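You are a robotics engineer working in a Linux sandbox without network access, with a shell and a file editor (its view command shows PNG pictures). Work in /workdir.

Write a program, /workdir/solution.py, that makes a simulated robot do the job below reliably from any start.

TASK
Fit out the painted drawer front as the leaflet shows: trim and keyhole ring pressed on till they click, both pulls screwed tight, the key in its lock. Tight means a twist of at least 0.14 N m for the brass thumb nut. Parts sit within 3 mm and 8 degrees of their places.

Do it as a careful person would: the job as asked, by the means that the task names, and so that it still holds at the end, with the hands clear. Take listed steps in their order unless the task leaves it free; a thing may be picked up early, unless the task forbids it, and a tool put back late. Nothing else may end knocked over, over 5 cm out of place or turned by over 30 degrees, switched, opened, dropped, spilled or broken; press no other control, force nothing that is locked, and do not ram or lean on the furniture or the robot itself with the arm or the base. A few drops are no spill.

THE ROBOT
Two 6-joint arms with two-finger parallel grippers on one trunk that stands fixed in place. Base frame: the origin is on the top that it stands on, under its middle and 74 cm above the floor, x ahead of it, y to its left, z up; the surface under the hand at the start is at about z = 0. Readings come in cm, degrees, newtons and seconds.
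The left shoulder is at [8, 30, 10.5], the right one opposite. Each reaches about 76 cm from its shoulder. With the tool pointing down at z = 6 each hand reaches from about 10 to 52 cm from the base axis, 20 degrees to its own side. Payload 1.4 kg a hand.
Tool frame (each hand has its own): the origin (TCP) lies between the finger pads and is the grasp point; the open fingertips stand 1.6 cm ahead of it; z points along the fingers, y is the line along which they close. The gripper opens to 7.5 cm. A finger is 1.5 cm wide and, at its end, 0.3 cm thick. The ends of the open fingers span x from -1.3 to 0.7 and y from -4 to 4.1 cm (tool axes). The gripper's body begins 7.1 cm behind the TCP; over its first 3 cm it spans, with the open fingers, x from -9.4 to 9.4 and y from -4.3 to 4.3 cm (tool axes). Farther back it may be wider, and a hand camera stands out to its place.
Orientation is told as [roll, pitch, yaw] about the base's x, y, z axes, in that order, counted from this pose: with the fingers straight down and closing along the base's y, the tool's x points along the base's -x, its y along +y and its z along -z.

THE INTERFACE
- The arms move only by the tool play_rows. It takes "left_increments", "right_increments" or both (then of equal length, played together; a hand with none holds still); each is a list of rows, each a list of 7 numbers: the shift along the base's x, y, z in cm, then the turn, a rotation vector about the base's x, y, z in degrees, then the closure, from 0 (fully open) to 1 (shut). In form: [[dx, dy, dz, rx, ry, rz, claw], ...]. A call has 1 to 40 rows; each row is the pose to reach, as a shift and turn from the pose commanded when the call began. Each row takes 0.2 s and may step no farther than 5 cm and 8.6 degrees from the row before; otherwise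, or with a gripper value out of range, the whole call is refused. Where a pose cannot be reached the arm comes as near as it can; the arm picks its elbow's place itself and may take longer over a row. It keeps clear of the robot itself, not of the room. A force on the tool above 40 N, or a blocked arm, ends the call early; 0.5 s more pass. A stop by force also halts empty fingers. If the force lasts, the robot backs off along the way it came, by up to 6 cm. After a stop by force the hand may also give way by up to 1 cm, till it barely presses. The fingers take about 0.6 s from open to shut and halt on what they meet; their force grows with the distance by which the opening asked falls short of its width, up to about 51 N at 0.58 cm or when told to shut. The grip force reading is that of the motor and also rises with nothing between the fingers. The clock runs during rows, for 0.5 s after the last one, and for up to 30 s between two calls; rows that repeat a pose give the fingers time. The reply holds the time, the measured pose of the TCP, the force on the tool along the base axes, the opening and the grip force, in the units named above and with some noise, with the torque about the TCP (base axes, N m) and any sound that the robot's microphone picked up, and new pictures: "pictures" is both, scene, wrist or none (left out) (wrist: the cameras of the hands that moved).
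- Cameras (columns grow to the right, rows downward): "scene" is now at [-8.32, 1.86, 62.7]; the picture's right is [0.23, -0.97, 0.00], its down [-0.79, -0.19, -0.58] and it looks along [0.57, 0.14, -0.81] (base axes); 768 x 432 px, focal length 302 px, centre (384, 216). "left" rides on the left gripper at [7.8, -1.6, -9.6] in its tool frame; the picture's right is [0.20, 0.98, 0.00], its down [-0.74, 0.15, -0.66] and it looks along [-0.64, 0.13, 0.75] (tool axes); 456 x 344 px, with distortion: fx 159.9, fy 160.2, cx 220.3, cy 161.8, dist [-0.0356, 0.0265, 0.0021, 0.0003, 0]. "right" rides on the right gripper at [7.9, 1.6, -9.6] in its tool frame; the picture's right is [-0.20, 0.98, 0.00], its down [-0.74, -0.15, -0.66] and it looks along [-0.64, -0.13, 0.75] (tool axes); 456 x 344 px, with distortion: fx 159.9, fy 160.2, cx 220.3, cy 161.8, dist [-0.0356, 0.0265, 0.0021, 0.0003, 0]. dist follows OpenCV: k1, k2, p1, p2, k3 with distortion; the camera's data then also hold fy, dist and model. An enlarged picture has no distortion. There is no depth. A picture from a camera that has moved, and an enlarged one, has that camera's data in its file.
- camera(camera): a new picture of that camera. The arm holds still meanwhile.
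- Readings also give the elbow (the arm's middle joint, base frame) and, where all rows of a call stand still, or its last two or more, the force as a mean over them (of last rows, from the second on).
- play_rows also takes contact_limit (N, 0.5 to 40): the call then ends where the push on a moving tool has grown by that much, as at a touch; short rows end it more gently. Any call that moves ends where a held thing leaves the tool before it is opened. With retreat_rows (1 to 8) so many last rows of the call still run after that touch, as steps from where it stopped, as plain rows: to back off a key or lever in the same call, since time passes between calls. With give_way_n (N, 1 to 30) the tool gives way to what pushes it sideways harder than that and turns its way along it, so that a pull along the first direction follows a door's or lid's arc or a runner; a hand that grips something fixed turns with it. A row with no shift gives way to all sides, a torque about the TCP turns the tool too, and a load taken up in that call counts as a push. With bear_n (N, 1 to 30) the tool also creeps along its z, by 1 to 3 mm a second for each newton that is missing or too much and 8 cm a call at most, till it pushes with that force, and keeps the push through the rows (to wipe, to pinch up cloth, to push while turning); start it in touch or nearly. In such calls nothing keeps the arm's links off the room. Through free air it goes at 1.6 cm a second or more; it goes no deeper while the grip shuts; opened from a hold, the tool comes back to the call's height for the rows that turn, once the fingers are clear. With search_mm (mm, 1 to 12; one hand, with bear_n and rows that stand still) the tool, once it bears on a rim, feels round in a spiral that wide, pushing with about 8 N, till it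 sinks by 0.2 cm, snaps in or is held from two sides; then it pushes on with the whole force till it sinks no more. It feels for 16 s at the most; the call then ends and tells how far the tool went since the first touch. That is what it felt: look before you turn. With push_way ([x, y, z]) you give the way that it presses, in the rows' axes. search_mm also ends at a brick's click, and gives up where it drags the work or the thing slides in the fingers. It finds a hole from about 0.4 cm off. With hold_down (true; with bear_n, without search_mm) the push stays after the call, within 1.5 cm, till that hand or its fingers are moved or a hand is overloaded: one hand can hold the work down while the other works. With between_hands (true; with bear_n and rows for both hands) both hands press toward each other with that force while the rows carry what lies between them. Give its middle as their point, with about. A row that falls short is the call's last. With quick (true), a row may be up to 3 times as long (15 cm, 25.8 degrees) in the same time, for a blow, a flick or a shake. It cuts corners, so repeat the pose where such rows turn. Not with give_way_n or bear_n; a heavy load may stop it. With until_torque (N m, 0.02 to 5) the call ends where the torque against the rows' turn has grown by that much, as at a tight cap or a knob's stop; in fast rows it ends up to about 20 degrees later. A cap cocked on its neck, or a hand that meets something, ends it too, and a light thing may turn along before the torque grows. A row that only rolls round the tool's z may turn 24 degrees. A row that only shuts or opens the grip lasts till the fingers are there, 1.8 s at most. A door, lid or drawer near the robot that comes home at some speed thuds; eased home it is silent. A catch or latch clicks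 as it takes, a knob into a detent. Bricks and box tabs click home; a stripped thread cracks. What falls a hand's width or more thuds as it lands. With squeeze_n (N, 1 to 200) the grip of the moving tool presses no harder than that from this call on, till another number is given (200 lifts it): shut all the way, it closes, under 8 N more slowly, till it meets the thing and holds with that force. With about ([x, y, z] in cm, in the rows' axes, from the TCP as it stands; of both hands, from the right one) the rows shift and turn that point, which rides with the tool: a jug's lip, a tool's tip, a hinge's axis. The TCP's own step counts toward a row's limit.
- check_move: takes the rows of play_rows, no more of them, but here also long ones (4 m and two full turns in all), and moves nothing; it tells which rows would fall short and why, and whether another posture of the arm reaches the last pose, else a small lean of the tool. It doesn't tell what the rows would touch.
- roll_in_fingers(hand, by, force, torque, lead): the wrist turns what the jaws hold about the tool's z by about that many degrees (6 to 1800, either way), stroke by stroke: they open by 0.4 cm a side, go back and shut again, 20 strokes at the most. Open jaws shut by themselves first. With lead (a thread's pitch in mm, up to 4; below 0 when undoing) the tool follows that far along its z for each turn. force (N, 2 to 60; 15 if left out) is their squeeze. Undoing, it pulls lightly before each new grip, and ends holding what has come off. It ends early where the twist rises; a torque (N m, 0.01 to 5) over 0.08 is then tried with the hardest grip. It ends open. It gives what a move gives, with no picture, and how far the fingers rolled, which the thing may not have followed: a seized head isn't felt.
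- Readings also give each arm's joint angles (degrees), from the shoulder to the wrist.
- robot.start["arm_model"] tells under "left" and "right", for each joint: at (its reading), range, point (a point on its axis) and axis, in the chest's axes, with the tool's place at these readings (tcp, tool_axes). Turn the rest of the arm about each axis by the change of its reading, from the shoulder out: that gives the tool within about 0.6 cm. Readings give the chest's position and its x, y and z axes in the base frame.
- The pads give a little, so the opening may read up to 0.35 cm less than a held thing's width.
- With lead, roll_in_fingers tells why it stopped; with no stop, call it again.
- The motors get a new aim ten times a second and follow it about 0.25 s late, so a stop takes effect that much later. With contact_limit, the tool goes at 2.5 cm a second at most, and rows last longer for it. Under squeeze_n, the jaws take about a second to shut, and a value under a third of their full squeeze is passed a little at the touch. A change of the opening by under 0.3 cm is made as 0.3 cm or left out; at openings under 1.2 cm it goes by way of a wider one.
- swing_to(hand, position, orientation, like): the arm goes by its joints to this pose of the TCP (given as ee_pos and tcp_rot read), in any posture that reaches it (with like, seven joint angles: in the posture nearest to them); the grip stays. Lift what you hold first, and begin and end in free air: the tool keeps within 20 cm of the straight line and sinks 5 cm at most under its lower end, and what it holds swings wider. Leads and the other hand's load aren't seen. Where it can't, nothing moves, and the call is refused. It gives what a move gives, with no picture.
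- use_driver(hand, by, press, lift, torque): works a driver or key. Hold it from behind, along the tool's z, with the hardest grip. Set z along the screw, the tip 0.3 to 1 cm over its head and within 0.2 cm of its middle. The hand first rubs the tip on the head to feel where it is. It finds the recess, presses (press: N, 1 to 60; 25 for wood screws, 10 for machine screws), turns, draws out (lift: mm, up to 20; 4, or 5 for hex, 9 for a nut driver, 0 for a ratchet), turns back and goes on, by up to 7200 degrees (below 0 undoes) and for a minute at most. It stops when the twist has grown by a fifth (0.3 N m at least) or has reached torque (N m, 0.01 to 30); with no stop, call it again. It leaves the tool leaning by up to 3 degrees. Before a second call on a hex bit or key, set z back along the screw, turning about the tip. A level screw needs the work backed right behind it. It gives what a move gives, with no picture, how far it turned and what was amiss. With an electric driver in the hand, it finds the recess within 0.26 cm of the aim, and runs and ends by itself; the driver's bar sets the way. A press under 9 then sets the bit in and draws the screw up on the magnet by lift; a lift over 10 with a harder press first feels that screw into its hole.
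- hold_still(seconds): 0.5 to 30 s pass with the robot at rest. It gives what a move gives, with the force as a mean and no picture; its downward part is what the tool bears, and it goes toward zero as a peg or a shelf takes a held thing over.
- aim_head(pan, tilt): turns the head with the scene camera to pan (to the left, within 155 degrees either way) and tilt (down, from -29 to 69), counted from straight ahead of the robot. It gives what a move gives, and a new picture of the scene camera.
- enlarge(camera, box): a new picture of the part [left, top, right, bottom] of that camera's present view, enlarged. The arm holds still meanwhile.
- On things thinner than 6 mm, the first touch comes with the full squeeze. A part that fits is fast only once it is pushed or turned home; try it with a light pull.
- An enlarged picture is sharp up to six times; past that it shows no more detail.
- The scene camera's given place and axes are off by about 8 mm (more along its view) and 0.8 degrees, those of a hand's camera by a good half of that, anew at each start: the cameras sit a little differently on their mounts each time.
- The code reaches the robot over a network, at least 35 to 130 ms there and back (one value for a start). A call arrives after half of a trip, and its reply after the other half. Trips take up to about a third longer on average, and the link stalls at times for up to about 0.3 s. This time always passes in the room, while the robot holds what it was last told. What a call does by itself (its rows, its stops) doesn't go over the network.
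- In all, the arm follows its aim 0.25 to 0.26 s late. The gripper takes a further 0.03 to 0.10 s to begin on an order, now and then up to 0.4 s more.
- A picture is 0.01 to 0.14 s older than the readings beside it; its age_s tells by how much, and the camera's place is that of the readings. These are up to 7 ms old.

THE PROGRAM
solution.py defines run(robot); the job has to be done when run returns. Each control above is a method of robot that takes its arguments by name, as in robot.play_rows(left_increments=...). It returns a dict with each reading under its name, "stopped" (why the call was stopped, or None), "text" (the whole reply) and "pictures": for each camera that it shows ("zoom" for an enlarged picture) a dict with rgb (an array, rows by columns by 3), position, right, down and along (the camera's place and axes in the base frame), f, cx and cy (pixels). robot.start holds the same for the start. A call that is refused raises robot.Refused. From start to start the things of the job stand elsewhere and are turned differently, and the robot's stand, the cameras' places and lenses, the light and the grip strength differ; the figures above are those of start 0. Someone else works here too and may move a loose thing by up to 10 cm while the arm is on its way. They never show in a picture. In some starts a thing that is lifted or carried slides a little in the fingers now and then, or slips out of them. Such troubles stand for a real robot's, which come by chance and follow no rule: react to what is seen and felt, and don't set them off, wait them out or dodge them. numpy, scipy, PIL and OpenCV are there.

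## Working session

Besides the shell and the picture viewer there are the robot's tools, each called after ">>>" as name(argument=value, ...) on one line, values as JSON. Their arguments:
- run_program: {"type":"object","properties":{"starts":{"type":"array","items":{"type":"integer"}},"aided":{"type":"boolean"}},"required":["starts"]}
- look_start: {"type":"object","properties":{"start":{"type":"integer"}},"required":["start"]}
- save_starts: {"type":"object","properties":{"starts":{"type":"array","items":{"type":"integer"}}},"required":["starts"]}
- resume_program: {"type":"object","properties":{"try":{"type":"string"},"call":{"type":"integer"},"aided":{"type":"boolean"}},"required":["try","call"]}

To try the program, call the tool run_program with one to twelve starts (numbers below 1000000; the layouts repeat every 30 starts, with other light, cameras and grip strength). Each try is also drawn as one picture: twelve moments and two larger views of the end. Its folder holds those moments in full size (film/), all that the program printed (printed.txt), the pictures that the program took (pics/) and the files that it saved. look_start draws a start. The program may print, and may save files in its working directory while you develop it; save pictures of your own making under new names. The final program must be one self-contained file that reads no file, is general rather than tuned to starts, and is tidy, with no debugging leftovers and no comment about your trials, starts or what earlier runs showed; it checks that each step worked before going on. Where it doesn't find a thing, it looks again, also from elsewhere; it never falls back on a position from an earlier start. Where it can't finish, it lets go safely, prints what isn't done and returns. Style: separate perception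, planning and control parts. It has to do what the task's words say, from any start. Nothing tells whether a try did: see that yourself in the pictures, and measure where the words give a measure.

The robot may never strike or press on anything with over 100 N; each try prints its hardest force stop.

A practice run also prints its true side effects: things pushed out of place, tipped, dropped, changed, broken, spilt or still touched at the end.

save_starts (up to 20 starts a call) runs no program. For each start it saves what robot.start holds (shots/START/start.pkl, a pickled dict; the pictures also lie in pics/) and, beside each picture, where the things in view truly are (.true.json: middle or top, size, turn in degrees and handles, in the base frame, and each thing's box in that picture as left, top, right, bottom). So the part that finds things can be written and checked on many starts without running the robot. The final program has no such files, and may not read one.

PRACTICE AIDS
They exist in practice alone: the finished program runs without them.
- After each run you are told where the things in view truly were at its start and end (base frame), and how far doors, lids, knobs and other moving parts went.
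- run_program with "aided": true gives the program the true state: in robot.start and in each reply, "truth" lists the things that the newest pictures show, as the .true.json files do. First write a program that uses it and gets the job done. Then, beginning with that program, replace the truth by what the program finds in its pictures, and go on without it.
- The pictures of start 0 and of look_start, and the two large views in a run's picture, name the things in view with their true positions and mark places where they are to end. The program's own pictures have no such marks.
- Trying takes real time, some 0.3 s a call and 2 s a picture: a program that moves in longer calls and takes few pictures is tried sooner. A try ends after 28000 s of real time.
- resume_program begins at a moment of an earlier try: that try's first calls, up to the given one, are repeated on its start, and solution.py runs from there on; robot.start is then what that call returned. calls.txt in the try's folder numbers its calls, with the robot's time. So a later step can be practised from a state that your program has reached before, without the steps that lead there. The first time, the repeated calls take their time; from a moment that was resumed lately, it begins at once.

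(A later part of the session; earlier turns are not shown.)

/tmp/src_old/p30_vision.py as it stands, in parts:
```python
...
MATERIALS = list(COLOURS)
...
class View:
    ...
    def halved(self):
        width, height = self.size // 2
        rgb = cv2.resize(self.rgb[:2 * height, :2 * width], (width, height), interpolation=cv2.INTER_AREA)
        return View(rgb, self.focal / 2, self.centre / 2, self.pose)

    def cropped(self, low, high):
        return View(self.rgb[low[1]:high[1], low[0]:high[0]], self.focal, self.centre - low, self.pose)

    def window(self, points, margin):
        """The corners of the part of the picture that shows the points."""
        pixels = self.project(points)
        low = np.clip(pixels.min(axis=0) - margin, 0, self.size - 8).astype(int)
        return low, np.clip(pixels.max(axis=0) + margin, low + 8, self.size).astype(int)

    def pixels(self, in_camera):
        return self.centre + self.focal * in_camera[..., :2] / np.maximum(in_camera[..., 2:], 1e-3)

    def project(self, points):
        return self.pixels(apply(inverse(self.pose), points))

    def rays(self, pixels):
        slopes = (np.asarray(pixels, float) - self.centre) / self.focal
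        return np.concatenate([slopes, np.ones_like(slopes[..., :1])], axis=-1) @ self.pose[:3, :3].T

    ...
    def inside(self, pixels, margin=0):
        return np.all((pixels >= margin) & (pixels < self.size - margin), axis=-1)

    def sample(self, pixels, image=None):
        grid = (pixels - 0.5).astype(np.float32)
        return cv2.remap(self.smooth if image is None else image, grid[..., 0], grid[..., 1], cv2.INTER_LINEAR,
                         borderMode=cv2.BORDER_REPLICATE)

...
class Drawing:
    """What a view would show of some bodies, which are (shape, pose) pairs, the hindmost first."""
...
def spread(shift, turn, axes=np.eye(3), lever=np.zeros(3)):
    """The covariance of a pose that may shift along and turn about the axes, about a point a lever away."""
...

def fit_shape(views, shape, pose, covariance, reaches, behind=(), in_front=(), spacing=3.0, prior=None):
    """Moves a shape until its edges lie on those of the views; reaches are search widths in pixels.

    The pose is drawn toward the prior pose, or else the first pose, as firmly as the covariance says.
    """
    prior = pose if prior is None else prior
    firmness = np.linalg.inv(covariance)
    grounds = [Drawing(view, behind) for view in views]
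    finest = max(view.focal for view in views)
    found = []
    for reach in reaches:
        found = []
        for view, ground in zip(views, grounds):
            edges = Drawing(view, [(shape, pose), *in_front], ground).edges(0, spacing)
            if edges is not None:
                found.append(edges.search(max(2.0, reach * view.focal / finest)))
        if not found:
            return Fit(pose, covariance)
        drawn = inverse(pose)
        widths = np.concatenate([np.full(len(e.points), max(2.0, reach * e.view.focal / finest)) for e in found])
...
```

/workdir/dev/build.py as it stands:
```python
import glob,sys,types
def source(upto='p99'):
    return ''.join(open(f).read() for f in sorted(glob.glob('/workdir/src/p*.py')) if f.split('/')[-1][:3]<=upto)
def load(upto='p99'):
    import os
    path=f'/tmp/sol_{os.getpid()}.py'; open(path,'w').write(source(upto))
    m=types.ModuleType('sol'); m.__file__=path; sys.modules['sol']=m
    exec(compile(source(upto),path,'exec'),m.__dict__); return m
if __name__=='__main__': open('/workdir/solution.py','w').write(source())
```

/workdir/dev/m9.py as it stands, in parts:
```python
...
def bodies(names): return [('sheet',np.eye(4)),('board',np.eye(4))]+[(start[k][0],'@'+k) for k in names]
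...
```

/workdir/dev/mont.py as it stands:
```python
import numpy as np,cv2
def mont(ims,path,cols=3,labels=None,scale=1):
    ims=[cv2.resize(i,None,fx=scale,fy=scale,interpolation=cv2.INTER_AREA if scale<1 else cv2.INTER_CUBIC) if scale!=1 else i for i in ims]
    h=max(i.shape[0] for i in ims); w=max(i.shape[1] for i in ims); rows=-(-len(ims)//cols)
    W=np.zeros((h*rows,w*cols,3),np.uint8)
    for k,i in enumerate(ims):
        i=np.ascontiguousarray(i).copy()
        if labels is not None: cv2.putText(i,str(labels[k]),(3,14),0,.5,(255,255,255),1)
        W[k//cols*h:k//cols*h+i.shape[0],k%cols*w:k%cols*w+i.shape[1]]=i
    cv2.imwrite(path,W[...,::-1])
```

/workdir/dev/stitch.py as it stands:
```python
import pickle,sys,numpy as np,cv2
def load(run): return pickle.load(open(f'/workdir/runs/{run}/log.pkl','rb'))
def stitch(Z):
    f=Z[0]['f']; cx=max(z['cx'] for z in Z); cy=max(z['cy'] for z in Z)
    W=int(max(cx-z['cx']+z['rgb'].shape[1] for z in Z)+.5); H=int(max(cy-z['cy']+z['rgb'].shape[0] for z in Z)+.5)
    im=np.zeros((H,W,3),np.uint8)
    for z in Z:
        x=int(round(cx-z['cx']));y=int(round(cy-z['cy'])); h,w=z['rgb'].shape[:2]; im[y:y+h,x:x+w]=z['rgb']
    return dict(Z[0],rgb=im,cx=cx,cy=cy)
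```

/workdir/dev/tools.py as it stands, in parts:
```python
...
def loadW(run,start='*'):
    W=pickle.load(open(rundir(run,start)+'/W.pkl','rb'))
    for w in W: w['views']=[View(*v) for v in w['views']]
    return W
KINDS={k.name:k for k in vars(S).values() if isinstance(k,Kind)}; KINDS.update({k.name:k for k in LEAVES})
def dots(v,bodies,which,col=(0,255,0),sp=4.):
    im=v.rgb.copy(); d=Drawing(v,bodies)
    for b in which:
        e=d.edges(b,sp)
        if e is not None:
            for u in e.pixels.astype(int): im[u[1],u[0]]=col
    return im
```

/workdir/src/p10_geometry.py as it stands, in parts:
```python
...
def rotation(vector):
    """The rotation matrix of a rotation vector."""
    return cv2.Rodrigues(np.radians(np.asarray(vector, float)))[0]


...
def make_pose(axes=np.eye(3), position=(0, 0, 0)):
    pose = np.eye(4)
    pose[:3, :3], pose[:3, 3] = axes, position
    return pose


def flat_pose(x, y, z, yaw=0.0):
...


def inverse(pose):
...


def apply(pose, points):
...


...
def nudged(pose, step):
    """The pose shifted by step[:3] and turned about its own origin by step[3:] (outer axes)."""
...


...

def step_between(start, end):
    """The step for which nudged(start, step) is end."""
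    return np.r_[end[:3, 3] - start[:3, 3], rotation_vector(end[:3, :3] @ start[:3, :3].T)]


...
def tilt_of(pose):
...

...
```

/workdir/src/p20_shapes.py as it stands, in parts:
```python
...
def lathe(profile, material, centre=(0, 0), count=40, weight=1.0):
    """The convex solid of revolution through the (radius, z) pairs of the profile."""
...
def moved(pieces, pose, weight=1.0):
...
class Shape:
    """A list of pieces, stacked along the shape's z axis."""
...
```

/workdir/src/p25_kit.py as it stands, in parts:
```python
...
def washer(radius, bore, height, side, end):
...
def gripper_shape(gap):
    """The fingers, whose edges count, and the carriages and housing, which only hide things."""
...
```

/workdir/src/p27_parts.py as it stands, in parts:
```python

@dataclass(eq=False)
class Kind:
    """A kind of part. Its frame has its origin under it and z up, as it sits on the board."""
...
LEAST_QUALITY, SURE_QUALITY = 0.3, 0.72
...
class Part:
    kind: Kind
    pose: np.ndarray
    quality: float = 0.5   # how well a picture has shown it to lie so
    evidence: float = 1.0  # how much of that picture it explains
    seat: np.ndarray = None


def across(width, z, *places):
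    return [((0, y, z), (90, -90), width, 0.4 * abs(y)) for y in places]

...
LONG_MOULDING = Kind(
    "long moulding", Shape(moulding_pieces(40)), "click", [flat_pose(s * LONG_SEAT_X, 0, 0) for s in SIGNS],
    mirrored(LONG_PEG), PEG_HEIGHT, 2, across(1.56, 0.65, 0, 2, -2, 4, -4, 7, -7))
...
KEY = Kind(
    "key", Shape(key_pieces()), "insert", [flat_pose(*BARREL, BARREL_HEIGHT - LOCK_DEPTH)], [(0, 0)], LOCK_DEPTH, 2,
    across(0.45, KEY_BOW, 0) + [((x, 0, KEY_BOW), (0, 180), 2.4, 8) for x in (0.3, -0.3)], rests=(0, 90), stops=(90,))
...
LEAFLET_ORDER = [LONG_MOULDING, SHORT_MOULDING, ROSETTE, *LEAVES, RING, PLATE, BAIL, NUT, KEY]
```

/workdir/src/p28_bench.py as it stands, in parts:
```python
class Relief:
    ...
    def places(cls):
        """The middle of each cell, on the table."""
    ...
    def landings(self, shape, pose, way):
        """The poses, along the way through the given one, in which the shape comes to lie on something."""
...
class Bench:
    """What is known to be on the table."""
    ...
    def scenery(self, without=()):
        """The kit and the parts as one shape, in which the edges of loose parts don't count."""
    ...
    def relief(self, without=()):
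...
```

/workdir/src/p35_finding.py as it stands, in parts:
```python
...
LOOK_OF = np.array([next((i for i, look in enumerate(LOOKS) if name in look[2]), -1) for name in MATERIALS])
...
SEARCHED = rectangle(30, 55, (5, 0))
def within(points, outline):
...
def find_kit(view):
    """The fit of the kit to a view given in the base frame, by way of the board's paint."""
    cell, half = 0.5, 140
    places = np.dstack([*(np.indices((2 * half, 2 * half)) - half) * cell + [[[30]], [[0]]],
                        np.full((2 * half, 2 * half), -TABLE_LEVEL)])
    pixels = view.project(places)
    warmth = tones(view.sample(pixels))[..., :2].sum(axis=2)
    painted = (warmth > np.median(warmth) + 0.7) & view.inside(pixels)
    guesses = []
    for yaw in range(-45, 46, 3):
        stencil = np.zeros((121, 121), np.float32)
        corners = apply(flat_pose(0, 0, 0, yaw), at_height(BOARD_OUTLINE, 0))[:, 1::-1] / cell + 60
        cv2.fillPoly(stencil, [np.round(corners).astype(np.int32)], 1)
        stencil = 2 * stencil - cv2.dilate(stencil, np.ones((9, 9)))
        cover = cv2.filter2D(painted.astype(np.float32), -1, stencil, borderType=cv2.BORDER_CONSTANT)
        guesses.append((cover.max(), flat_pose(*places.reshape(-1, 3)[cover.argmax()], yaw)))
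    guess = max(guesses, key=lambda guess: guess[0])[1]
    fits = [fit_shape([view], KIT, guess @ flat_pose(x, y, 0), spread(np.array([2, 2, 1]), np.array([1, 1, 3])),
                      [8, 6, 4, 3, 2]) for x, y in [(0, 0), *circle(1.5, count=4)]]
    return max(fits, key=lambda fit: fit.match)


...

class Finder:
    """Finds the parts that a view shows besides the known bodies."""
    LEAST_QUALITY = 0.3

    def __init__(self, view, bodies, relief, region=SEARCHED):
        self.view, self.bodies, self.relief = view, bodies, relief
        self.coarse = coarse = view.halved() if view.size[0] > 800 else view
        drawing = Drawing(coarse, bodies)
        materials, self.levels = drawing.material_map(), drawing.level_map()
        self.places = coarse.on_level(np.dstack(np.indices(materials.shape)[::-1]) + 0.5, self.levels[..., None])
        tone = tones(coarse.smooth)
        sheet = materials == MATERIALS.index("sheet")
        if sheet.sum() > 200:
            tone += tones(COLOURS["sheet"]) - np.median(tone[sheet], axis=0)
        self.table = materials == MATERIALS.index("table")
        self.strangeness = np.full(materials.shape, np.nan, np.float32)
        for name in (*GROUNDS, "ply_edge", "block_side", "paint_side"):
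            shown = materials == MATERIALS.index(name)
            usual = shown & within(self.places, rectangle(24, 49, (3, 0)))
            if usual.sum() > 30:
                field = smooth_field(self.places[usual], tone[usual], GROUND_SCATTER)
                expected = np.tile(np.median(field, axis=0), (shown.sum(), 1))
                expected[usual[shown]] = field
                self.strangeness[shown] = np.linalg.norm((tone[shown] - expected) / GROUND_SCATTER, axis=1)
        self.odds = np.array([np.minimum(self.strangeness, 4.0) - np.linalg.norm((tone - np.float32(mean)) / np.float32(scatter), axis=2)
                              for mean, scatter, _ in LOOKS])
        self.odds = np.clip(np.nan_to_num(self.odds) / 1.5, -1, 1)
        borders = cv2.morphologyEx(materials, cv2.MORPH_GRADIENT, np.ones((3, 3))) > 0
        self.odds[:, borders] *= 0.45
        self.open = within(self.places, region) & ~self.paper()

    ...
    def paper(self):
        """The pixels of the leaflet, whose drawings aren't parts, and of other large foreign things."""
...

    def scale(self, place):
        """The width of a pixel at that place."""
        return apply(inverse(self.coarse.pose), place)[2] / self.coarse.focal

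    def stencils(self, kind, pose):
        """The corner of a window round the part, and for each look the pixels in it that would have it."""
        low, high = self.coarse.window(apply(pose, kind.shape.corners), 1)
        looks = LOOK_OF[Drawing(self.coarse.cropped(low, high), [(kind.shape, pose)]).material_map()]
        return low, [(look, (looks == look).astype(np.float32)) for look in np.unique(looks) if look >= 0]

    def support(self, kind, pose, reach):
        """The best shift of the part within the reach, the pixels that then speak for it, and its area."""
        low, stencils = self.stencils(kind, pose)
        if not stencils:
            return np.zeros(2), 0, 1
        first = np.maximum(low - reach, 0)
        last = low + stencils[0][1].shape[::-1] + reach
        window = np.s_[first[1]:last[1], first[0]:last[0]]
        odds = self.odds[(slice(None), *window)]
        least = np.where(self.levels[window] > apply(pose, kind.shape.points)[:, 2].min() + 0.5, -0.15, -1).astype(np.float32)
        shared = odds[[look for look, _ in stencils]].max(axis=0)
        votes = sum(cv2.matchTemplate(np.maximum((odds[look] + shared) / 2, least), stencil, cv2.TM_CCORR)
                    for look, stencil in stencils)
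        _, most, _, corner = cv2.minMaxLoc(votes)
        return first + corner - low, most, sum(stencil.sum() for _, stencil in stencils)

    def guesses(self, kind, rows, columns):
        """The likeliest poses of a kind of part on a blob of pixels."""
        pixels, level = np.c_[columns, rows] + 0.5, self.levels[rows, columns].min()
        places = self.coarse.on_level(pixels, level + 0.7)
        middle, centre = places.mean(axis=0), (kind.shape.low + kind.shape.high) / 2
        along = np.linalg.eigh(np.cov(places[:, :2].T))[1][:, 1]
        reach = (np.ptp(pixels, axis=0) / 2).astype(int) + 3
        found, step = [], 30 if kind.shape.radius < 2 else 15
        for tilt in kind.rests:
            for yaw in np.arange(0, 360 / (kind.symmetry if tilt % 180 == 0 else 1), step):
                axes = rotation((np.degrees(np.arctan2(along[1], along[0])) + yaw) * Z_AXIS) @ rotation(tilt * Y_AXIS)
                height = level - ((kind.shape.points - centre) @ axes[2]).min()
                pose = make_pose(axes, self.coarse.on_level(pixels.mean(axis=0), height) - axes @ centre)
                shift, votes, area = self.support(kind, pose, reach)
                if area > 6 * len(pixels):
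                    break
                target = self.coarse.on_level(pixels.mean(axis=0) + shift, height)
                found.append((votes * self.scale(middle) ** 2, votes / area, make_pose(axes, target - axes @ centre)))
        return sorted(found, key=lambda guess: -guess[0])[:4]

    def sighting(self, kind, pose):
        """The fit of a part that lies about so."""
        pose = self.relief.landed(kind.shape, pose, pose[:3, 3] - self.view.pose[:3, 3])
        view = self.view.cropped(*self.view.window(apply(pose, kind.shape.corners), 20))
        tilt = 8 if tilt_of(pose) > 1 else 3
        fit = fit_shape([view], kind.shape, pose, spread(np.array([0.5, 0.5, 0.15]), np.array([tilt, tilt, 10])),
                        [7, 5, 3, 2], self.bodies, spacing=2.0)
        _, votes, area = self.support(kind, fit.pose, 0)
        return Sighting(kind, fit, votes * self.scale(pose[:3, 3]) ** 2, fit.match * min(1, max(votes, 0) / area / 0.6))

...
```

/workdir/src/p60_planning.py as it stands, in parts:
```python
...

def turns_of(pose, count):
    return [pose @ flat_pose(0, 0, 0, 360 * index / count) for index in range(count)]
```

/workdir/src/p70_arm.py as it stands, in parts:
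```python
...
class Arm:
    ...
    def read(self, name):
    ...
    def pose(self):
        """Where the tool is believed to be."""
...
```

```bash
cd /workdir && python3 - <<'E'
p='/workdir/src/p35_finding.py'; s=open(p).read()
a=s.index("@dataclass(eq=False)\nclass Sighting"); b=s.index("class Finder:")
s=s[:a]+s[b:]
s=s.replace('''    """Finds the parts that a view shows besides the known bodies."""
    LEAST_QUALITY = 0.3

    def __init__(self, view, bodies, relief, region=SEARCHED):
        self.view, self.bodies, self.relief = view, bodies, relief
        self.coarse = coarse = view.halved() if view.size[0] > 800 else view
        drawing = Drawing(coarse, bodies)
''','''    """Finds the parts that a view shows besides the known scenery and the bodies of the robot."""

    def __init__(self, view, scenery, relief, robot):
        self.view, self.scenery, self.relief, self.robot = view, [(scenery, np.eye(4))], relief, robot
        self.coarse = coarse = view.halved() if view.focal > 250 else view
        drawing = Drawing(coarse, self.scenery + robot)
''')
s=s.replace("self.open = within(self.places, region) & ~self.paper()","self.open = within(self.places, SEARCHED) & ~self.paper()")
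s=s.replace("        self.table = materials == MATERIALS.index(\"table\")\n","        self.table, self.covered = (materials == MATERIALS.index(name) for name in (\"table\", \"finger\"))\n")
s=s.replace("least = np.where(self.levels[window] > apply(pose, kind.shape.points)[:, 2].min() + 0.5, -0.15, -1).astype(np.float32)",
 "higher = self.levels[window] > apply(pose, kind.shape.points)[:, 2].min() + 0.5\n        least = np.where(higher, -0.15, -1).astype(np.float32)")
s=s.replace('''        return first + corner - low, most, sum(stencil.sum() for _, stencil in stencils)
''','''        left, top = first + corner
        whole = sum(stencil for _, stencil in stencils)
        return first + corner - low, most, 1 + whole[~self.covered[top:top + len(whole), left:left + whole.shape[1]]].sum()
''')
a=s.index("    def sighting(self"); 
s=s[:a]+'''    def fitted(self, kind, pose):
        """The part of this kind that fits the picture best, near the pose."""
        width = 0.7 * self.view.scale(pose[:3, 3])
        view = self.view.cropped(*self.view.window(apply(pose, kind.shape.corners), width + 12))
        tilt = 8 if tilt_of(pose) > 5 else 3
        fit = fit_shape([view], kind.shape, pose, spread(np.array([0.5, 0.5, 0.15]), np.array([tilt, tilt, 10])),
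                        width, self.scenery, self.robot, spacing=max(2.0, width / 8))
        _, votes, area = self.support(kind, fit.pose, 0)
        quality = fit.match * min(1, max(votes, 0) / area / 0.6)
        return Part(kind, fit.pose, quality, max(votes, 1) * (fit.match / self.coarse.scale(pose[:3, 3])) ** 2)

    def refitted(self, part):
        """The part as this picture shows it, if it still lies about where it was believed to."""
        yaws = (0, 45, 90, 135) if part.kind is KEY else (0,)
        return max((self.fitted(part.kind, part.pose @ flat_pose(0, 0, 0, yaw)) for yaw in yaws), key=lambda fit: fit.quality)

    def explain(self, kinds, rows, columns):
        """The parts that could make a blob, the likeliest first."""
        guesses = [(*guess, kind) for kind in kinds for guess in self.guesses(kind, rows, columns) if guess[1] > 0.15]
        most = max((guess[0] for guess in guesses), default=0)
        parts = [self.fitted(kind, landing) for area, _, pose, kind in guesses if area > 0.7 * most
                 for landing in self.relief.landings(kind.shape, pose, pose[:3, 3] - self.view.pose[:3, 3])]
        return sorted((part for part in parts if part.quality > LEAST_QUALITY), key=lambda part: -part.evidence)

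    def strike_out(self, part, blobs):
        drawn = Drawing(self.coarse, [(part.kind.shape, part.pose)]).ids > 0
        about = cv2.dilate(drawn.astype(np.uint8), np.ones((5, 5))) > 0
        self.odds[:, drawn], self.strangeness[about], blobs[about] = 0, 0, 0

    def search(self, kinds, expected=()):
        """For each thing in view that may be one of these kinds of part, the ways to explain it."""
        looks = np.unique([LOOK_OF[MATERIALS.index(piece.material)] for kind in kinds for piece in kind.shape.pieces])
        blobs = ((self.odds[looks].max(axis=0) > 0.5) & self.open).astype(np.uint8)
        blobs = cv2.morphologyEx(cv2.morphologyEx(blobs, cv2.MORPH_CLOSE, np.ones((3, 3))), cv2.MORPH_OPEN, np.ones((3, 3)))
        refits = [self.refitted(part) for part in expected]
        things = [[part] for part in refits if part.quality > SURE_QUALITY]
        for thing in things:
            self.strike_out(thing[0], blobs)
        for _ in range(60):
            count, labels, sizes, middles = cv2.connectedComponentsWithStats(blobs)
            areas = [size / self.coarse.scale(self.places[int(row), int(column)]) ** 2
                     for size, (column, row) in zip(sizes[1:, cv2.CC_STAT_AREA], middles[1:])]
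            if count < 2 or max(areas) < 1.0:
                break
            rows, columns = np.nonzero(labels == 1 + np.argmax(areas))
            parts = self.explain(kinds, rows, columns)
            if parts:
                things.append(parts)
                self.strike_out(parts[0], blobs)
            if not parts or blobs[rows, columns].all():
                blobs[rows, columns] = 0
        for part in refits:
            same = [thing for thing in things if np.linalg.norm(thing[0].middle() - part.middle()) < 1.5]
            if not same:
                things.append([part])
            elif LEAST_QUALITY < part.quality <= SURE_QUALITY:
                same[0][:] = sorted([*same[0], part], key=lambda other: -other.evidence)
        return things
'''
a=s.index("    def scale(self, place):"); b=s.index("    def stencils(")
s=s[:a]+s[b:]
s=s.replace("found.append((votes * self.scale(middle) ** 2, votes / area,","found.append((votes / self.coarse.scale(middle) ** 2, votes / area,")
s=s.replace('''spread(np.array([2, 2, 1]), np.array([1, 1, 3])),
                      [8, 6, 4, 3, 2]) for x, y''','''spread(np.array([2, 2, 1]), np.array([1, 1, 3])), 9)
            for x, y''')
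open(p,'w').write(s)

p='/workdir/src/p30_vision.py'; s=open(p).read()
s=s.replace('''    def rays(self, pixels):''','''    def scale(self, place):
        """Pixels to the centimetre at that place."""
        return self.focal / max(apply(inverse(self.pose), place)[2], 5)

    def rays(self, pixels):''')
s=s.replace('''def fit_shape(views, shape, pose, covariance, reaches, behind=(), in_front=(), spacing=3.0, prior=None):
    """Moves a shape until its edges lie on those of the views; reaches are search widths in pixels.
''','''def fit_shape(views, shape, pose, covariance, width, behind=(), in_front=(), spacing=3.0, prior=None):
    """Moves a shape until its edges lie on those of the views, which at first may be `width` pixels off.
''')
s=s.replace("    for reach in reaches:\n","    for reach in [reach for reach in (40, 28, 20, 14, 9, 6) if reach <= width] + [4, 3, 2]:\n")
open(p,'w').write(s)
p='/workdir/src/p27_parts.py'; s=open(p).read()
s=s.replace('''    seat: np.ndarray = None
''','''    seat: np.ndarray = None

    def middle(self):
        return apply(self.pose, (self.kind.shape.low + self.kind.shape.high) / 2)
''')
open(p,'w').write(s)
E
cat > /tmp/b.py <<'E'
import sys; sys.path.insert(0,'/workdir/dev')
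from tools import *
kinds=[k for k in LEAFLET_ORDER if k is not LONG_MOULDING]
for run in (12,13):
  seen=set()
  for w in loadW(run):
    if w['tag']!='part' or (w['kind'],tuple(np.round(w['pose'][:2,3]/3))) in seen: continue
    seen.add((w['kind'],tuple(np.round(w['pose'][:2,3]/3))))
    k=KINDS[w['kind']]; b=Bench(); b.parts=[]
    t=time.time(); F=Finder(w['views'][1],b.scenery(),b.relief(),[(gripper_shape(w['gap']),w['tool'])]); t1=time.time()-t
    p=F.refitted(Part(k,nudged(w['pose'],np.array([.3,-.3,0,0,0,3])))); t2=time.time()-t
    T=F.search(kinds)
    print(w['kind'],w['pose'][:3,3].round(1),'refit q%.2f'%p.quality,step_between(w['pose'],p.pose).round(2),'%.2f %.2f %.2f'%(t1,t2,time.time()-t))
    for x in T: print('     ',x[0].pose[:3,3].round(1),' | '.join(f'{y.kind.name[:7]} t{tilt_of(y.pose):.0f} e{y.evidence:.1f} q{y.quality:.2f}' for y in x[:4]))
E
python3 /tmp/b.py
```

```text
long moulding [14.6 -0.  -2. ] refit q0.97 [ 0.01 -0.02 -0.05 -0.46 -0.05 -0.04] 0.10 0.13 1.29
      [14.6  2.  -1.9] short m t1 e14.1 q0.94
      [19.4  3.  -2. ] short m t2 e16.6 q0.95
      [14.6 -5.9 -1.9] short m t2 e2.8 q0.54
      [18.1 -3.4 -0.4] thumb n t121 e0.3 q0.38 | keyhole t58 e0.3 q0.39 | thumb n t89 e0.3 q0.39 | keyhole t51 e0.2 q0.35
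long moulding [ 7.1 -0.1 -0. ] refit q0.89 [ 0.01  0.06  0.03  0.06 -1.11  0.03] 0.07 0.12 1.12
      [7.1 2.  0.1] short m t1 e8.3 q0.84
      [19.4 -6.  -1.9] short m t1 e11.4 q0.95 | short m t1 e11.3 q0.94
      [ 7.1 -7.   0. ] short m t1 e1.8 q0.45 | keyhole t92 e0.5 q0.32 | keyhole t95 e0.5 q0.31 | thumb n t85 e0.5 q0.37
short moulding [10.8 29.  -2. ] refit q0.95 [ 0.03  0.   -0.08 -0.26 -1.23 -0.09] 0.07 0.09 0.98
      [10.8 29.  -2.1] short m t1 e14.7 q0.95
      [15.5 38.8 -0.9] thumb n t83 e1.6 q0.63 | thumb n t124 e1.4 q0.64 | keyhole t56 e1.4 q0.59 | keyhole t4 e1.3 q0.55
short moulding [ 0.1 22.1 -0.1] refit q0.65 [-0.04  0.    0.04  0.71 -1.34 -0.21] 0.07 0.10 1.19
      [ 1.9 22.1  0. ] short m t0 e2.2 q0.38
rosette [19.2 25.  -2. ] refit q0.96 [ 0.02  0.02 -0.04  0.68 -0.57  0.13] 0.07 0.10 0.76
      [19.3 25.  -2. ] rosette t0 e7.7 q0.97 | rosette t0 e7.7 q0.97 | rosette t0 e6.9 q0.97
      [19.2 29.7 -1. ] rosette t32 e0.3 q0.49 | rosette t36 e0.2 q0.43
rosette [ 7.1 22.1 -0. ] refit q0.58 [ 0.03  0.03 -0.04  0.74 -0.77 -0.04] 0.06 0.09 1.68
      [ 7.1 22.1 -0.1] rosette t1 e3.2 q0.58 | rosette t1 e3.2 q0.58
      [ 3.4 21.7  1.4] keyhole t52 e0.4 q0.51 | keyhole t49 e0.4 q0.43 | keyhole t47 e0.3 q0.38
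left leaf [ 8.2 38.6 -2. ] refit q0.95 [-0.01  0.   -0.05  0.14 -0.    0.14] 0.08 0.10 0.80
      [ 8.2 38.6 -2. ] left le t0 e11.8 q0.96 | left le t0 e11.4 q0.95 | left le t3 e2.1 q0.38 | left le t2 e2.1 q0.38
      [14.5 39.2 -0.4] thumb n t127 e1.5 q0.84 | keyhole t93 e1.2 q0.75 | thumb n t88 e1.2 q0.75 | thumb n t86 e1.1 q0.70
left leaf [0.6 4.4 0. ] refit q0.56 [-0.    0.01 -0.05  0.16 -0.09  0.13] 0.06 0.09 0.86
      [ 0.6  4.4 -0. ] left le t0 e6.6 q0.57 | left le t0 e6.4 q0.56
      [ 7.2  5.  -0.1] short m t2 e3.3 q0.78 | short m t2 e3.3 q0.78 | short m t3 e3.3 q0.76 | short m t2 e3.2 q0.75
keyhole ring [20.3 38.4 -2.1] refit q0.93 [ 0.01 -0.02 -0.    0.46  0.5   3.92] 0.09 0.11 0.93
      [20.3 38.3 -2.1] keyhole t0 e4.4 q0.92 | thumb n t121 e1.3 q0.58 | thumb n t121 e1.3 q0.57 | thumb n t121 e1.3 q0.57
      [14.8 39.4 -0.5] thumb n t134 e0.4 q0.58 | thumb n t119 e0.2 q0.39
keyhole ring [ 0.5 -0.1  0.2] refit q0.45 [ 0.   -0.    0.02  0.39  0.77  3.67] 0.06 0.09 0.61
back plate [-7.1 34.2 -1.4] refit q0.80 [-0.01  0.08  0.03  0.27 -0.02 -0.02] 0.07 0.09 1.39
      [-7.1 34.3 -1.3] back pl t1 e15.9 q0.80
      [ 6.9 29.  -0.8] thumb n t80 e0.4 q0.45 | thumb n t120 e0.3 q0.43 | thumb n t97 e0.2 q0.36 | thumb n t119 e0.2 q0.33
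      [-0.3 31.1 -0.8] keyhole t47 e0.3 q0.51 | keyhole t38 e0.3 q0.45 | keyhole t38 e0.2 q0.41
back plate [ 1.6 13.4 -0.2] refit q0.91 [-0.02  0.1   0.08  0.67 -1.2   0.14] 0.06 0.09 0.59
      [ 1.6 13.5 -0.1] back pl t1 e20.4 q0.91
      [14.6  8.9 -2. ] short m t1 e10.6 q0.99 | short m t1 e10.5 q0.99
bail [ 1.  33.4 -1.5] refit q0.95 [ 0.01 -0.01 -0.02 -0.03 -0.05  0.  ] 0.07 0.10 1.20
      [ 1.  33.4 -1.6] bail t0 e13.8 q0.95 | keyhole t92 e0.3 q0.34 | keyhole t88 e0.3 q0.33
      [ 6.5 30.9 -0.9] rosette t40 e1.0 q0.45 | rosette t39 e0.7 q0.39
      [10.9 28.9 -2. ] short m t1 e3.5 q0.55 | short m t1 e3.5 q0.54 | rosette t41 e0.7 q0.48 | rosette t41 e0.6 q0.51
bail [ 1.7 13.5  0.5] refit q0.58 [-0.    0.   -0.    0.09 -0.26  0.04] 0.06 0.09 0.82
      [12.6  8.5 -1. ] rosette t39 e1.5 q0.84
key [ 20.3 -38.5  -2. ] refit q0.07 [  0.24  -0.26  -0.03  -0.84  -3.04 156.37] 0.06 0.13 0.49
      [ 20.4 -33.   -0.2] rosette t106 e0.5 q0.49 | thumb n t76 e0.3 q0.31
key [ 0.4  0.1 -1. ] refit q0.33 [ 0.04 -0.17 -0.15 -2.48 -0.38 -0.05] 0.06 0.13 0.67
      [ 0.4 -0.   0.1] keyhole t0 e1.5 q0.48
thumb nut [15.2 38.9 -1.9] refit q0.76 [ 0.07  0.02 -0.13  0.11 -0.44  1.83] 0.06 0.08 0.64
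      [15.2 38.9 -2. ] thumb n t0 e2.9 q0.77 | thumb n t124 e0.4 q0.34
```

```bash
cd /workdir && python3 - <<'E'
p='/workdir/src/p35_finding.py'; s=open(p).read()
s=s.replace('''        left, top = first + corner
        whole = sum(stencil for _, stencil in stencils)
        return first + corner - low, most, 1 + whole[~self.covered[top:top + len(whole), left:left + whole.shape[1]]].sum()
''','''        return first + corner - low, most, sum(stencil.sum() for _, stencil in stencils)
''')
s=s.replace("        self.table, self.covered = (materials == MATERIALS.index(name) for name in (\"table\", \"finger\"))\n","        self.table = materials == MATERIALS.index(\"table\")\n")
s=s.replace('''    def fitted(self, kind, pose):
        """The part of this kind that fits the picture best, near the pose."""''','''    def fitted(self, kind, pose, expected=False):
        """The part of this kind that fits best near the pose. If it isn't expected there, its colours must fit too."""''')
s=s.replace("quality = fit.match * min(1, max(votes, 0) / area / 0.6)","quality = fit.match * (1 if expected else min(1, max(votes, 0) / area / 0.6))")
s=s.replace('''        yaws = (0, 45, 90, 135) if part.kind is KEY else (0,)
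        return max((self.fitted(part.kind, part.pose @ flat_pose(0, 0, 0, yaw)) for yaw in yaws), key=lambda fit: fit.quality)
''','''        poses = turns_of(part.pose, 8)[:4 if part.kind is KEY else 1]
        return max((self.fitted(part.kind, pose, True) for pose in poses), key=lambda fit: fit.quality)
''')
s=s.replace('''        return sorted((part for part in parts if part.quality > LEAST_QUALITY), key=lambda part: -part.evidence)
''','''        parts = [part for part in parts if part.quality > LEAST_QUALITY and self.view.shows(part.outline())]
        return sorted(parts, key=lambda part: -part.evidence)
''')
open(p,'w').write(s)
p='/workdir/src/p30_vision.py'; s=open(p).read()
s=s.replace('''    def sample(self, pixels''','''    def shows(self, points):
        return self.inside(self.project(points)).all()

    def sample(self, pixels''')
open(p,'w').write(s)
p='/workdir/src/p27_parts.py'; s=open(p).read()
s=s.replace('''    def middle(self):''','''    def outline(self):
        return apply(self.pose, self.kind.shape.skin)

    def middle(self):''')
open(p,'w').write(s)
p='/workdir/src/p10_geometry.py'; s=open(p).read()
s=s.replace('''def step_between(''','''def turns_of(pose, count):
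    """The pose, turned about its own z in so many equal steps."""
    return np.array([pose @ flat_pose(0, 0, 0, 360 * index / count) for index in range(count)])


def step_between(''')
open(p,'w').write(s)
E
python3 /tmp/b.py
```

```text
long moulding [14.6 -0.  -2. ] refit q0.97 [ 0.01 -0.02 -0.05 -0.46 -0.05 -0.04] 0.09 0.13 0.77
long moulding [ 7.1 -0.1 -0. ] refit q0.89 [ 0.01  0.06  0.03  0.06 -1.11  0.03] 0.07 0.11 0.65
short moulding [10.8 29.  -2. ] refit q0.95 [ 0.03  0.   -0.08 -0.26 -1.23 -0.09] 0.06 0.09 0.86
      [10.8 29.  -2.1] short m t1 e14.7 q0.95
short moulding [ 0.1 22.1 -0.1] refit q0.84 [-0.04  0.    0.04  0.71 -1.34 -0.21] 0.06 0.09 1.12
rosette [19.2 25.  -2. ] refit q0.96 [ 0.02  0.02 -0.04  0.68 -0.57  0.13] 0.06 0.09 0.65
      [19.3 25.  -2. ] rosette t0 e7.7 q0.97 | rosette t0 e7.7 q0.97 | rosette t0 e6.9 q0.97
rosette [ 7.1 22.1 -0. ] refit q0.95 [ 0.03  0.03 -0.04  0.74 -0.77 -0.04] 0.06 0.09 1.58
      [ 7.1 22.1 -0.1] rosette t1 e3.2 q0.57 | rosette t1 e3.2 q0.56
left leaf [ 8.2 38.6 -2. ] refit q0.95 [-0.01  0.   -0.05  0.14 -0.    0.14] 0.06 0.09 0.74
      [ 8.2 38.6 -2. ] left le t0 e11.8 q0.96 | left le t0 e11.4 q0.95 | left le t3 e2.1 q0.38 | left le t2 e2.1 q0.38
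left leaf [0.6 4.4 0. ] refit q0.97 [-0.    0.01 -0.05  0.16 -0.09  0.13] 0.07 0.10 0.84
      [ 0.6  4.4 -0. ] left le t0 e6.6 q0.56 | left le t0 e6.4 q0.55
keyhole ring [20.3 38.4 -2.1] refit q0.93 [ 0.01 -0.02 -0.    0.46  0.5   3.92] 0.07 0.09 0.82
      [20.3 38.3 -2.1] keyhole t0 e4.4 q0.92 | thumb n t121 e1.3 q0.58 | thumb n t121 e1.3 q0.57 | thumb n t121 e1.3 q0.57
keyhole ring [ 0.5 -0.1  0.2] refit q0.97 [ 0.   -0.    0.02  0.39  0.77  3.67] 0.06 0.08 0.49
back plate [-7.1 34.2 -1.4] refit q0.80 [-0.01  0.08  0.03  0.27 -0.02 -0.02] 0.06 0.08 1.24
      [-7.1 34.3 -1.3] back pl t1 e15.9 q0.80
      [-0.3 31.1 -0.8] keyhole t47 e0.3 q0.33
back plate [ 1.6 13.4 -0.2] refit q0.91 [-0.02  0.1   0.08  0.67 -1.2   0.14] 0.06 0.08 0.55
      [ 1.6 13.5 -0.1] back pl t1 e20.4 q0.91
bail [ 1.  33.4 -1.5] refit q0.95 [ 0.01 -0.01 -0.02 -0.03 -0.05  0.  ] 0.07 0.09 1.06
      [ 1.  33.4 -1.6] bail t0 e13.8 q0.95 | keyhole t92 e0.3 q0.34 | keyhole t88 e0.3 q0.33
      [ 6.5 30.9 -0.9] rosette t40 e1.0 q0.45 | rosette t39 e0.7 q0.39
bail [ 1.7 13.5  0.5] refit q0.60 [-0.    0.   -0.    0.09 -0.26  0.04] 0.06 0.08 0.71
key [ 20.3 -38.5  -2. ] refit q0.41 [ 0.08 -0.04  0.02  0.84  2.73  5.49] 0.07 0.13 0.39
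key [ 0.4  0.1 -1. ] refit q0.65 [ 0.04 -0.17 -0.15 -2.48 -0.38 -0.05] 0.06 0.12 0.58
      [ 0.4 -0.   0.1] keyhole t0 e1.5 q0.48
thumb nut [15.2 38.9 -1.9] refit q0.76 [ 0.07  0.02 -0.13  0.11 -0.44  1.83] 0.06 0.07 0.56
      [15.2 38.9 -2. ] thumb n t0 e2.9 q0.77 | thumb n t124 e0.4 q0.34
```

```bash
cd /workdir && cat > /tmp/c.py <<'E'
import sys; sys.path.insert(0,'/workdir/dev')
from tools import *
W=[w for w in loadW(13) if w['kind']=='key']; print([(w['tag'],w['pose'][2,3].round(1)) for w in W])
ims=[]
for i in (0,2,4,5,7,len(W)-1):
    w=W[i]; v=w['views'][1]; ims+=[v.rgb,dots(v,[(KIT,np.eye(4)),(KEY.shape,w['pose']),(gripper_shape(w['gap']),w['tool'])],[1],sp=3.)]
mont(ims,'pics/o.png',4)
E
python3 /tmp/c.py
```

```text
[('part', np.float64(-2.0)), ('part', np.float64(-2.0)), ('part', np.float64(-1.9)), ('held', np.float64(-2.0)), ('held', np.float64(1.8)), ('held', np.float64(2.5)), ('held', np.float64(1.3)), ('held', np.float64(1.0)), ('held', np.float64(1.0)), ('held', np.float64(0.4)), ('held', np.float64(-0.1)), ('held', np.float64(-0.8)), ('held', np.float64(-0.9)), ('held', np.float64(-0.9)), ('held', np.float64(-0.9)), ('part', np.float64(-1.0))]
```

View /workdir/pics/o.png

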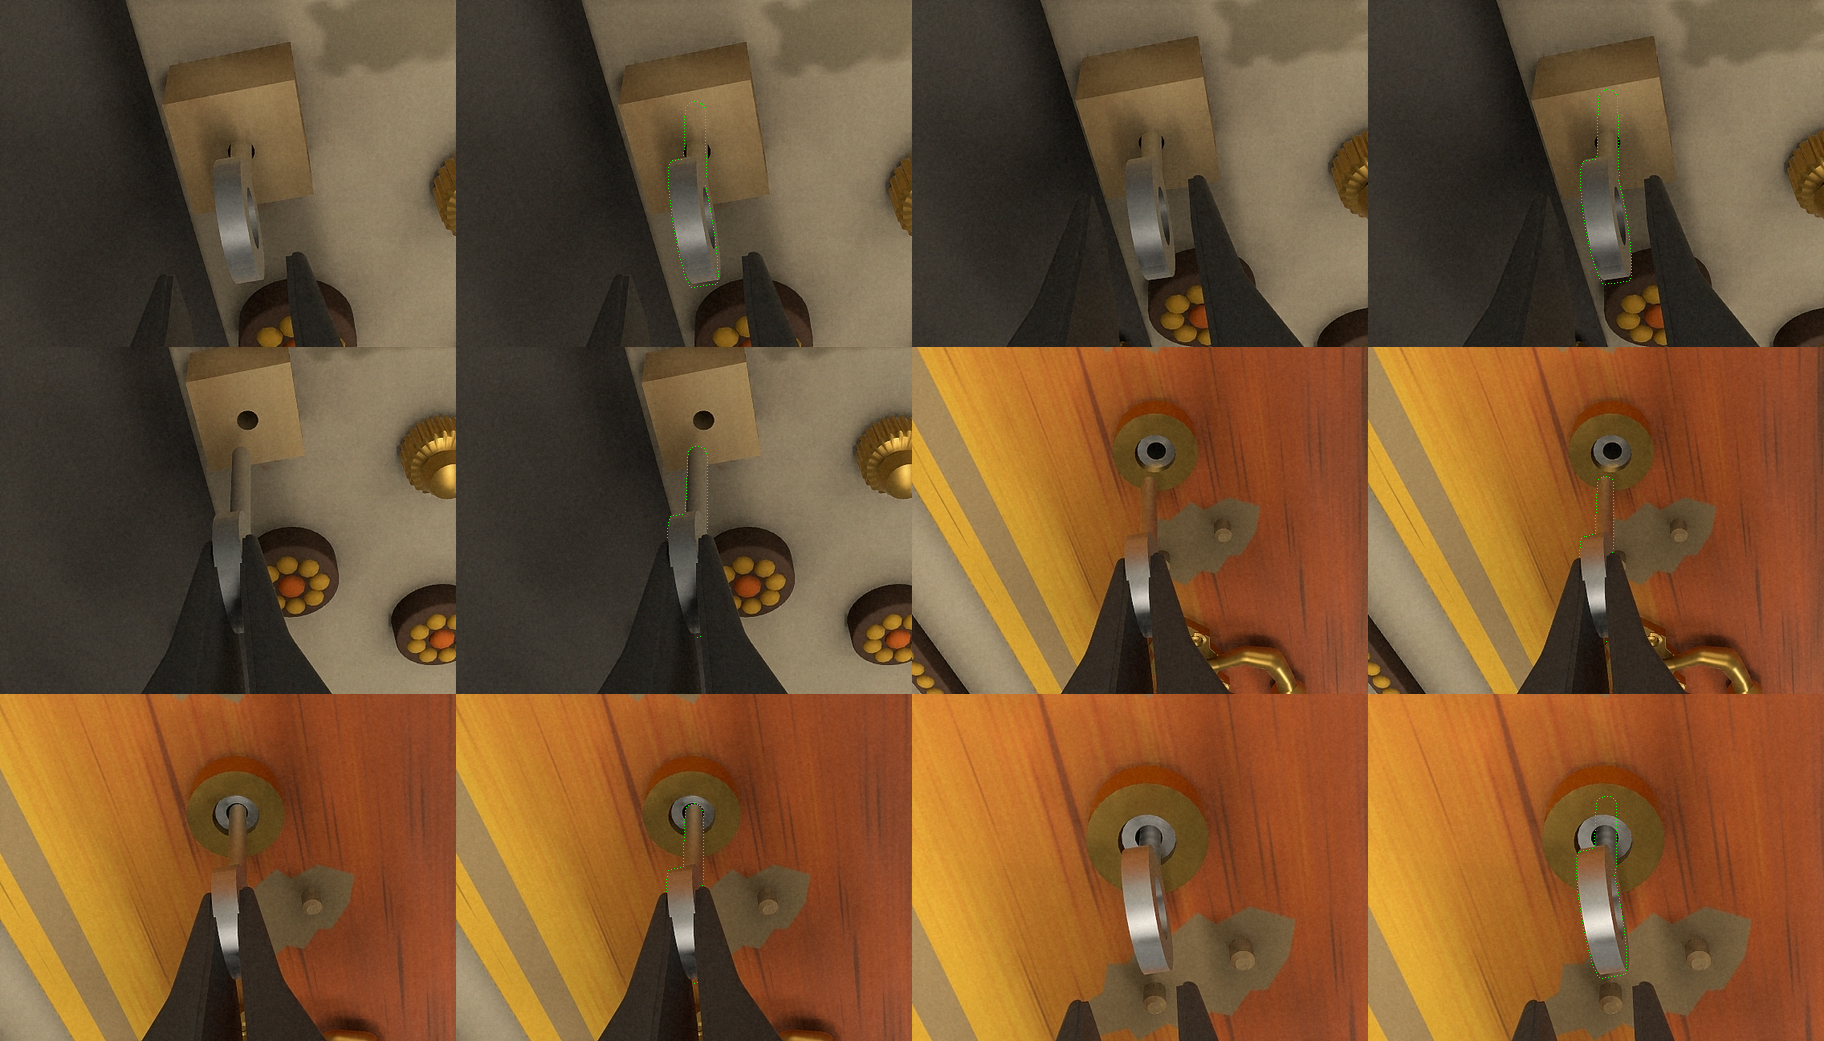

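```bash
cd /workdir && cat > /tmp/c.py <<'E'
import sys; sys.path.insert(0,'/workdir/dev')
from tools import *
W=[w for w in loadW(13) if w['kind']=='key']
def key(R=1.2,H=4.6,T=.46,b=.6,r=.236,tip=.0):
    bow = washer(R, b, T, "key", "key_face")
    bow = moved(bow, make_pose(rotation(90 * Y_AXIS), (-T/2, 0, H)))
    return Shape(lathe([(r-tip,0),(r, tip+.01), (r, H - R)], "key") + bow)
def score(**k):
    sh=key(**k); o=[]
    for i in (0,1,2,4,5,6,15):
        w=W[i]; f=fit_shape(w['views'][1:],sh,w['pose'],spread(np.array([.2,.2,.1]),2.),9,[(KIT,np.eye(4))],[(gripper_shape(w['gap']),w['tool'])]); o.append(f.match)
    return np.array(o)
base=dict()
for name,vals in (('R',(1.12,1.15,1.18,1.2,1.23)),('H',(4.45,4.5,4.6,4.7)),('T',(.44,.46,.48,.5)),('b',(.5,.55,.6,.65,.7)),('r',(.21,.225,.236,.25)),('tip',(0,.05,.1,.15))):
    r=[score(**{**base,name:v}) for v in vals]; j=np.argmax([x.mean() for x in r]); base[name]=vals[j]; print(name,[round(x.mean(),3) for x in r],vals[j],r[j].round(2))
E
python3 /tmp/c.py
```

```text
R [np.float64(0.685), np.float64(0.692), np.float64(0.737), np.float64(0.734), np.float64(0.695)] 1.18 [0.78 0.87 0.88 0.87 0.42 0.59 0.76]
H [np.float64(0.711), np.float64(0.719), np.float64(0.737), np.float64(0.729)] 4.6 [0.78 0.87 0.88 0.87 0.42 0.59 0.76]
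T [np.float64(0.726), np.float64(0.737), np.float64(0.752), np.float64(0.752)] 0.48 [0.92 0.88 0.9  0.87 0.4  0.56 0.74]
b [np.float64(0.757), np.float64(0.752), np.float64(0.752), np.float64(0.747), np.float64(0.752)] 0.5 [0.92 0.87 0.89 0.87 0.41 0.59 0.74]
r [np.float64(0.73), np.float64(0.765), np.float64(0.757), np.float64(0.697)] 0.225 [0.92 0.89 0.91 0.87 0.45 0.61 0.7 ]
tip [np.float64(0.765), np.float64(0.763), np.float64(0.764), np.float64(0.766)] 0.15 [0.92 0.89 0.92 0.86 0.44 0.63 0.7 ]
```

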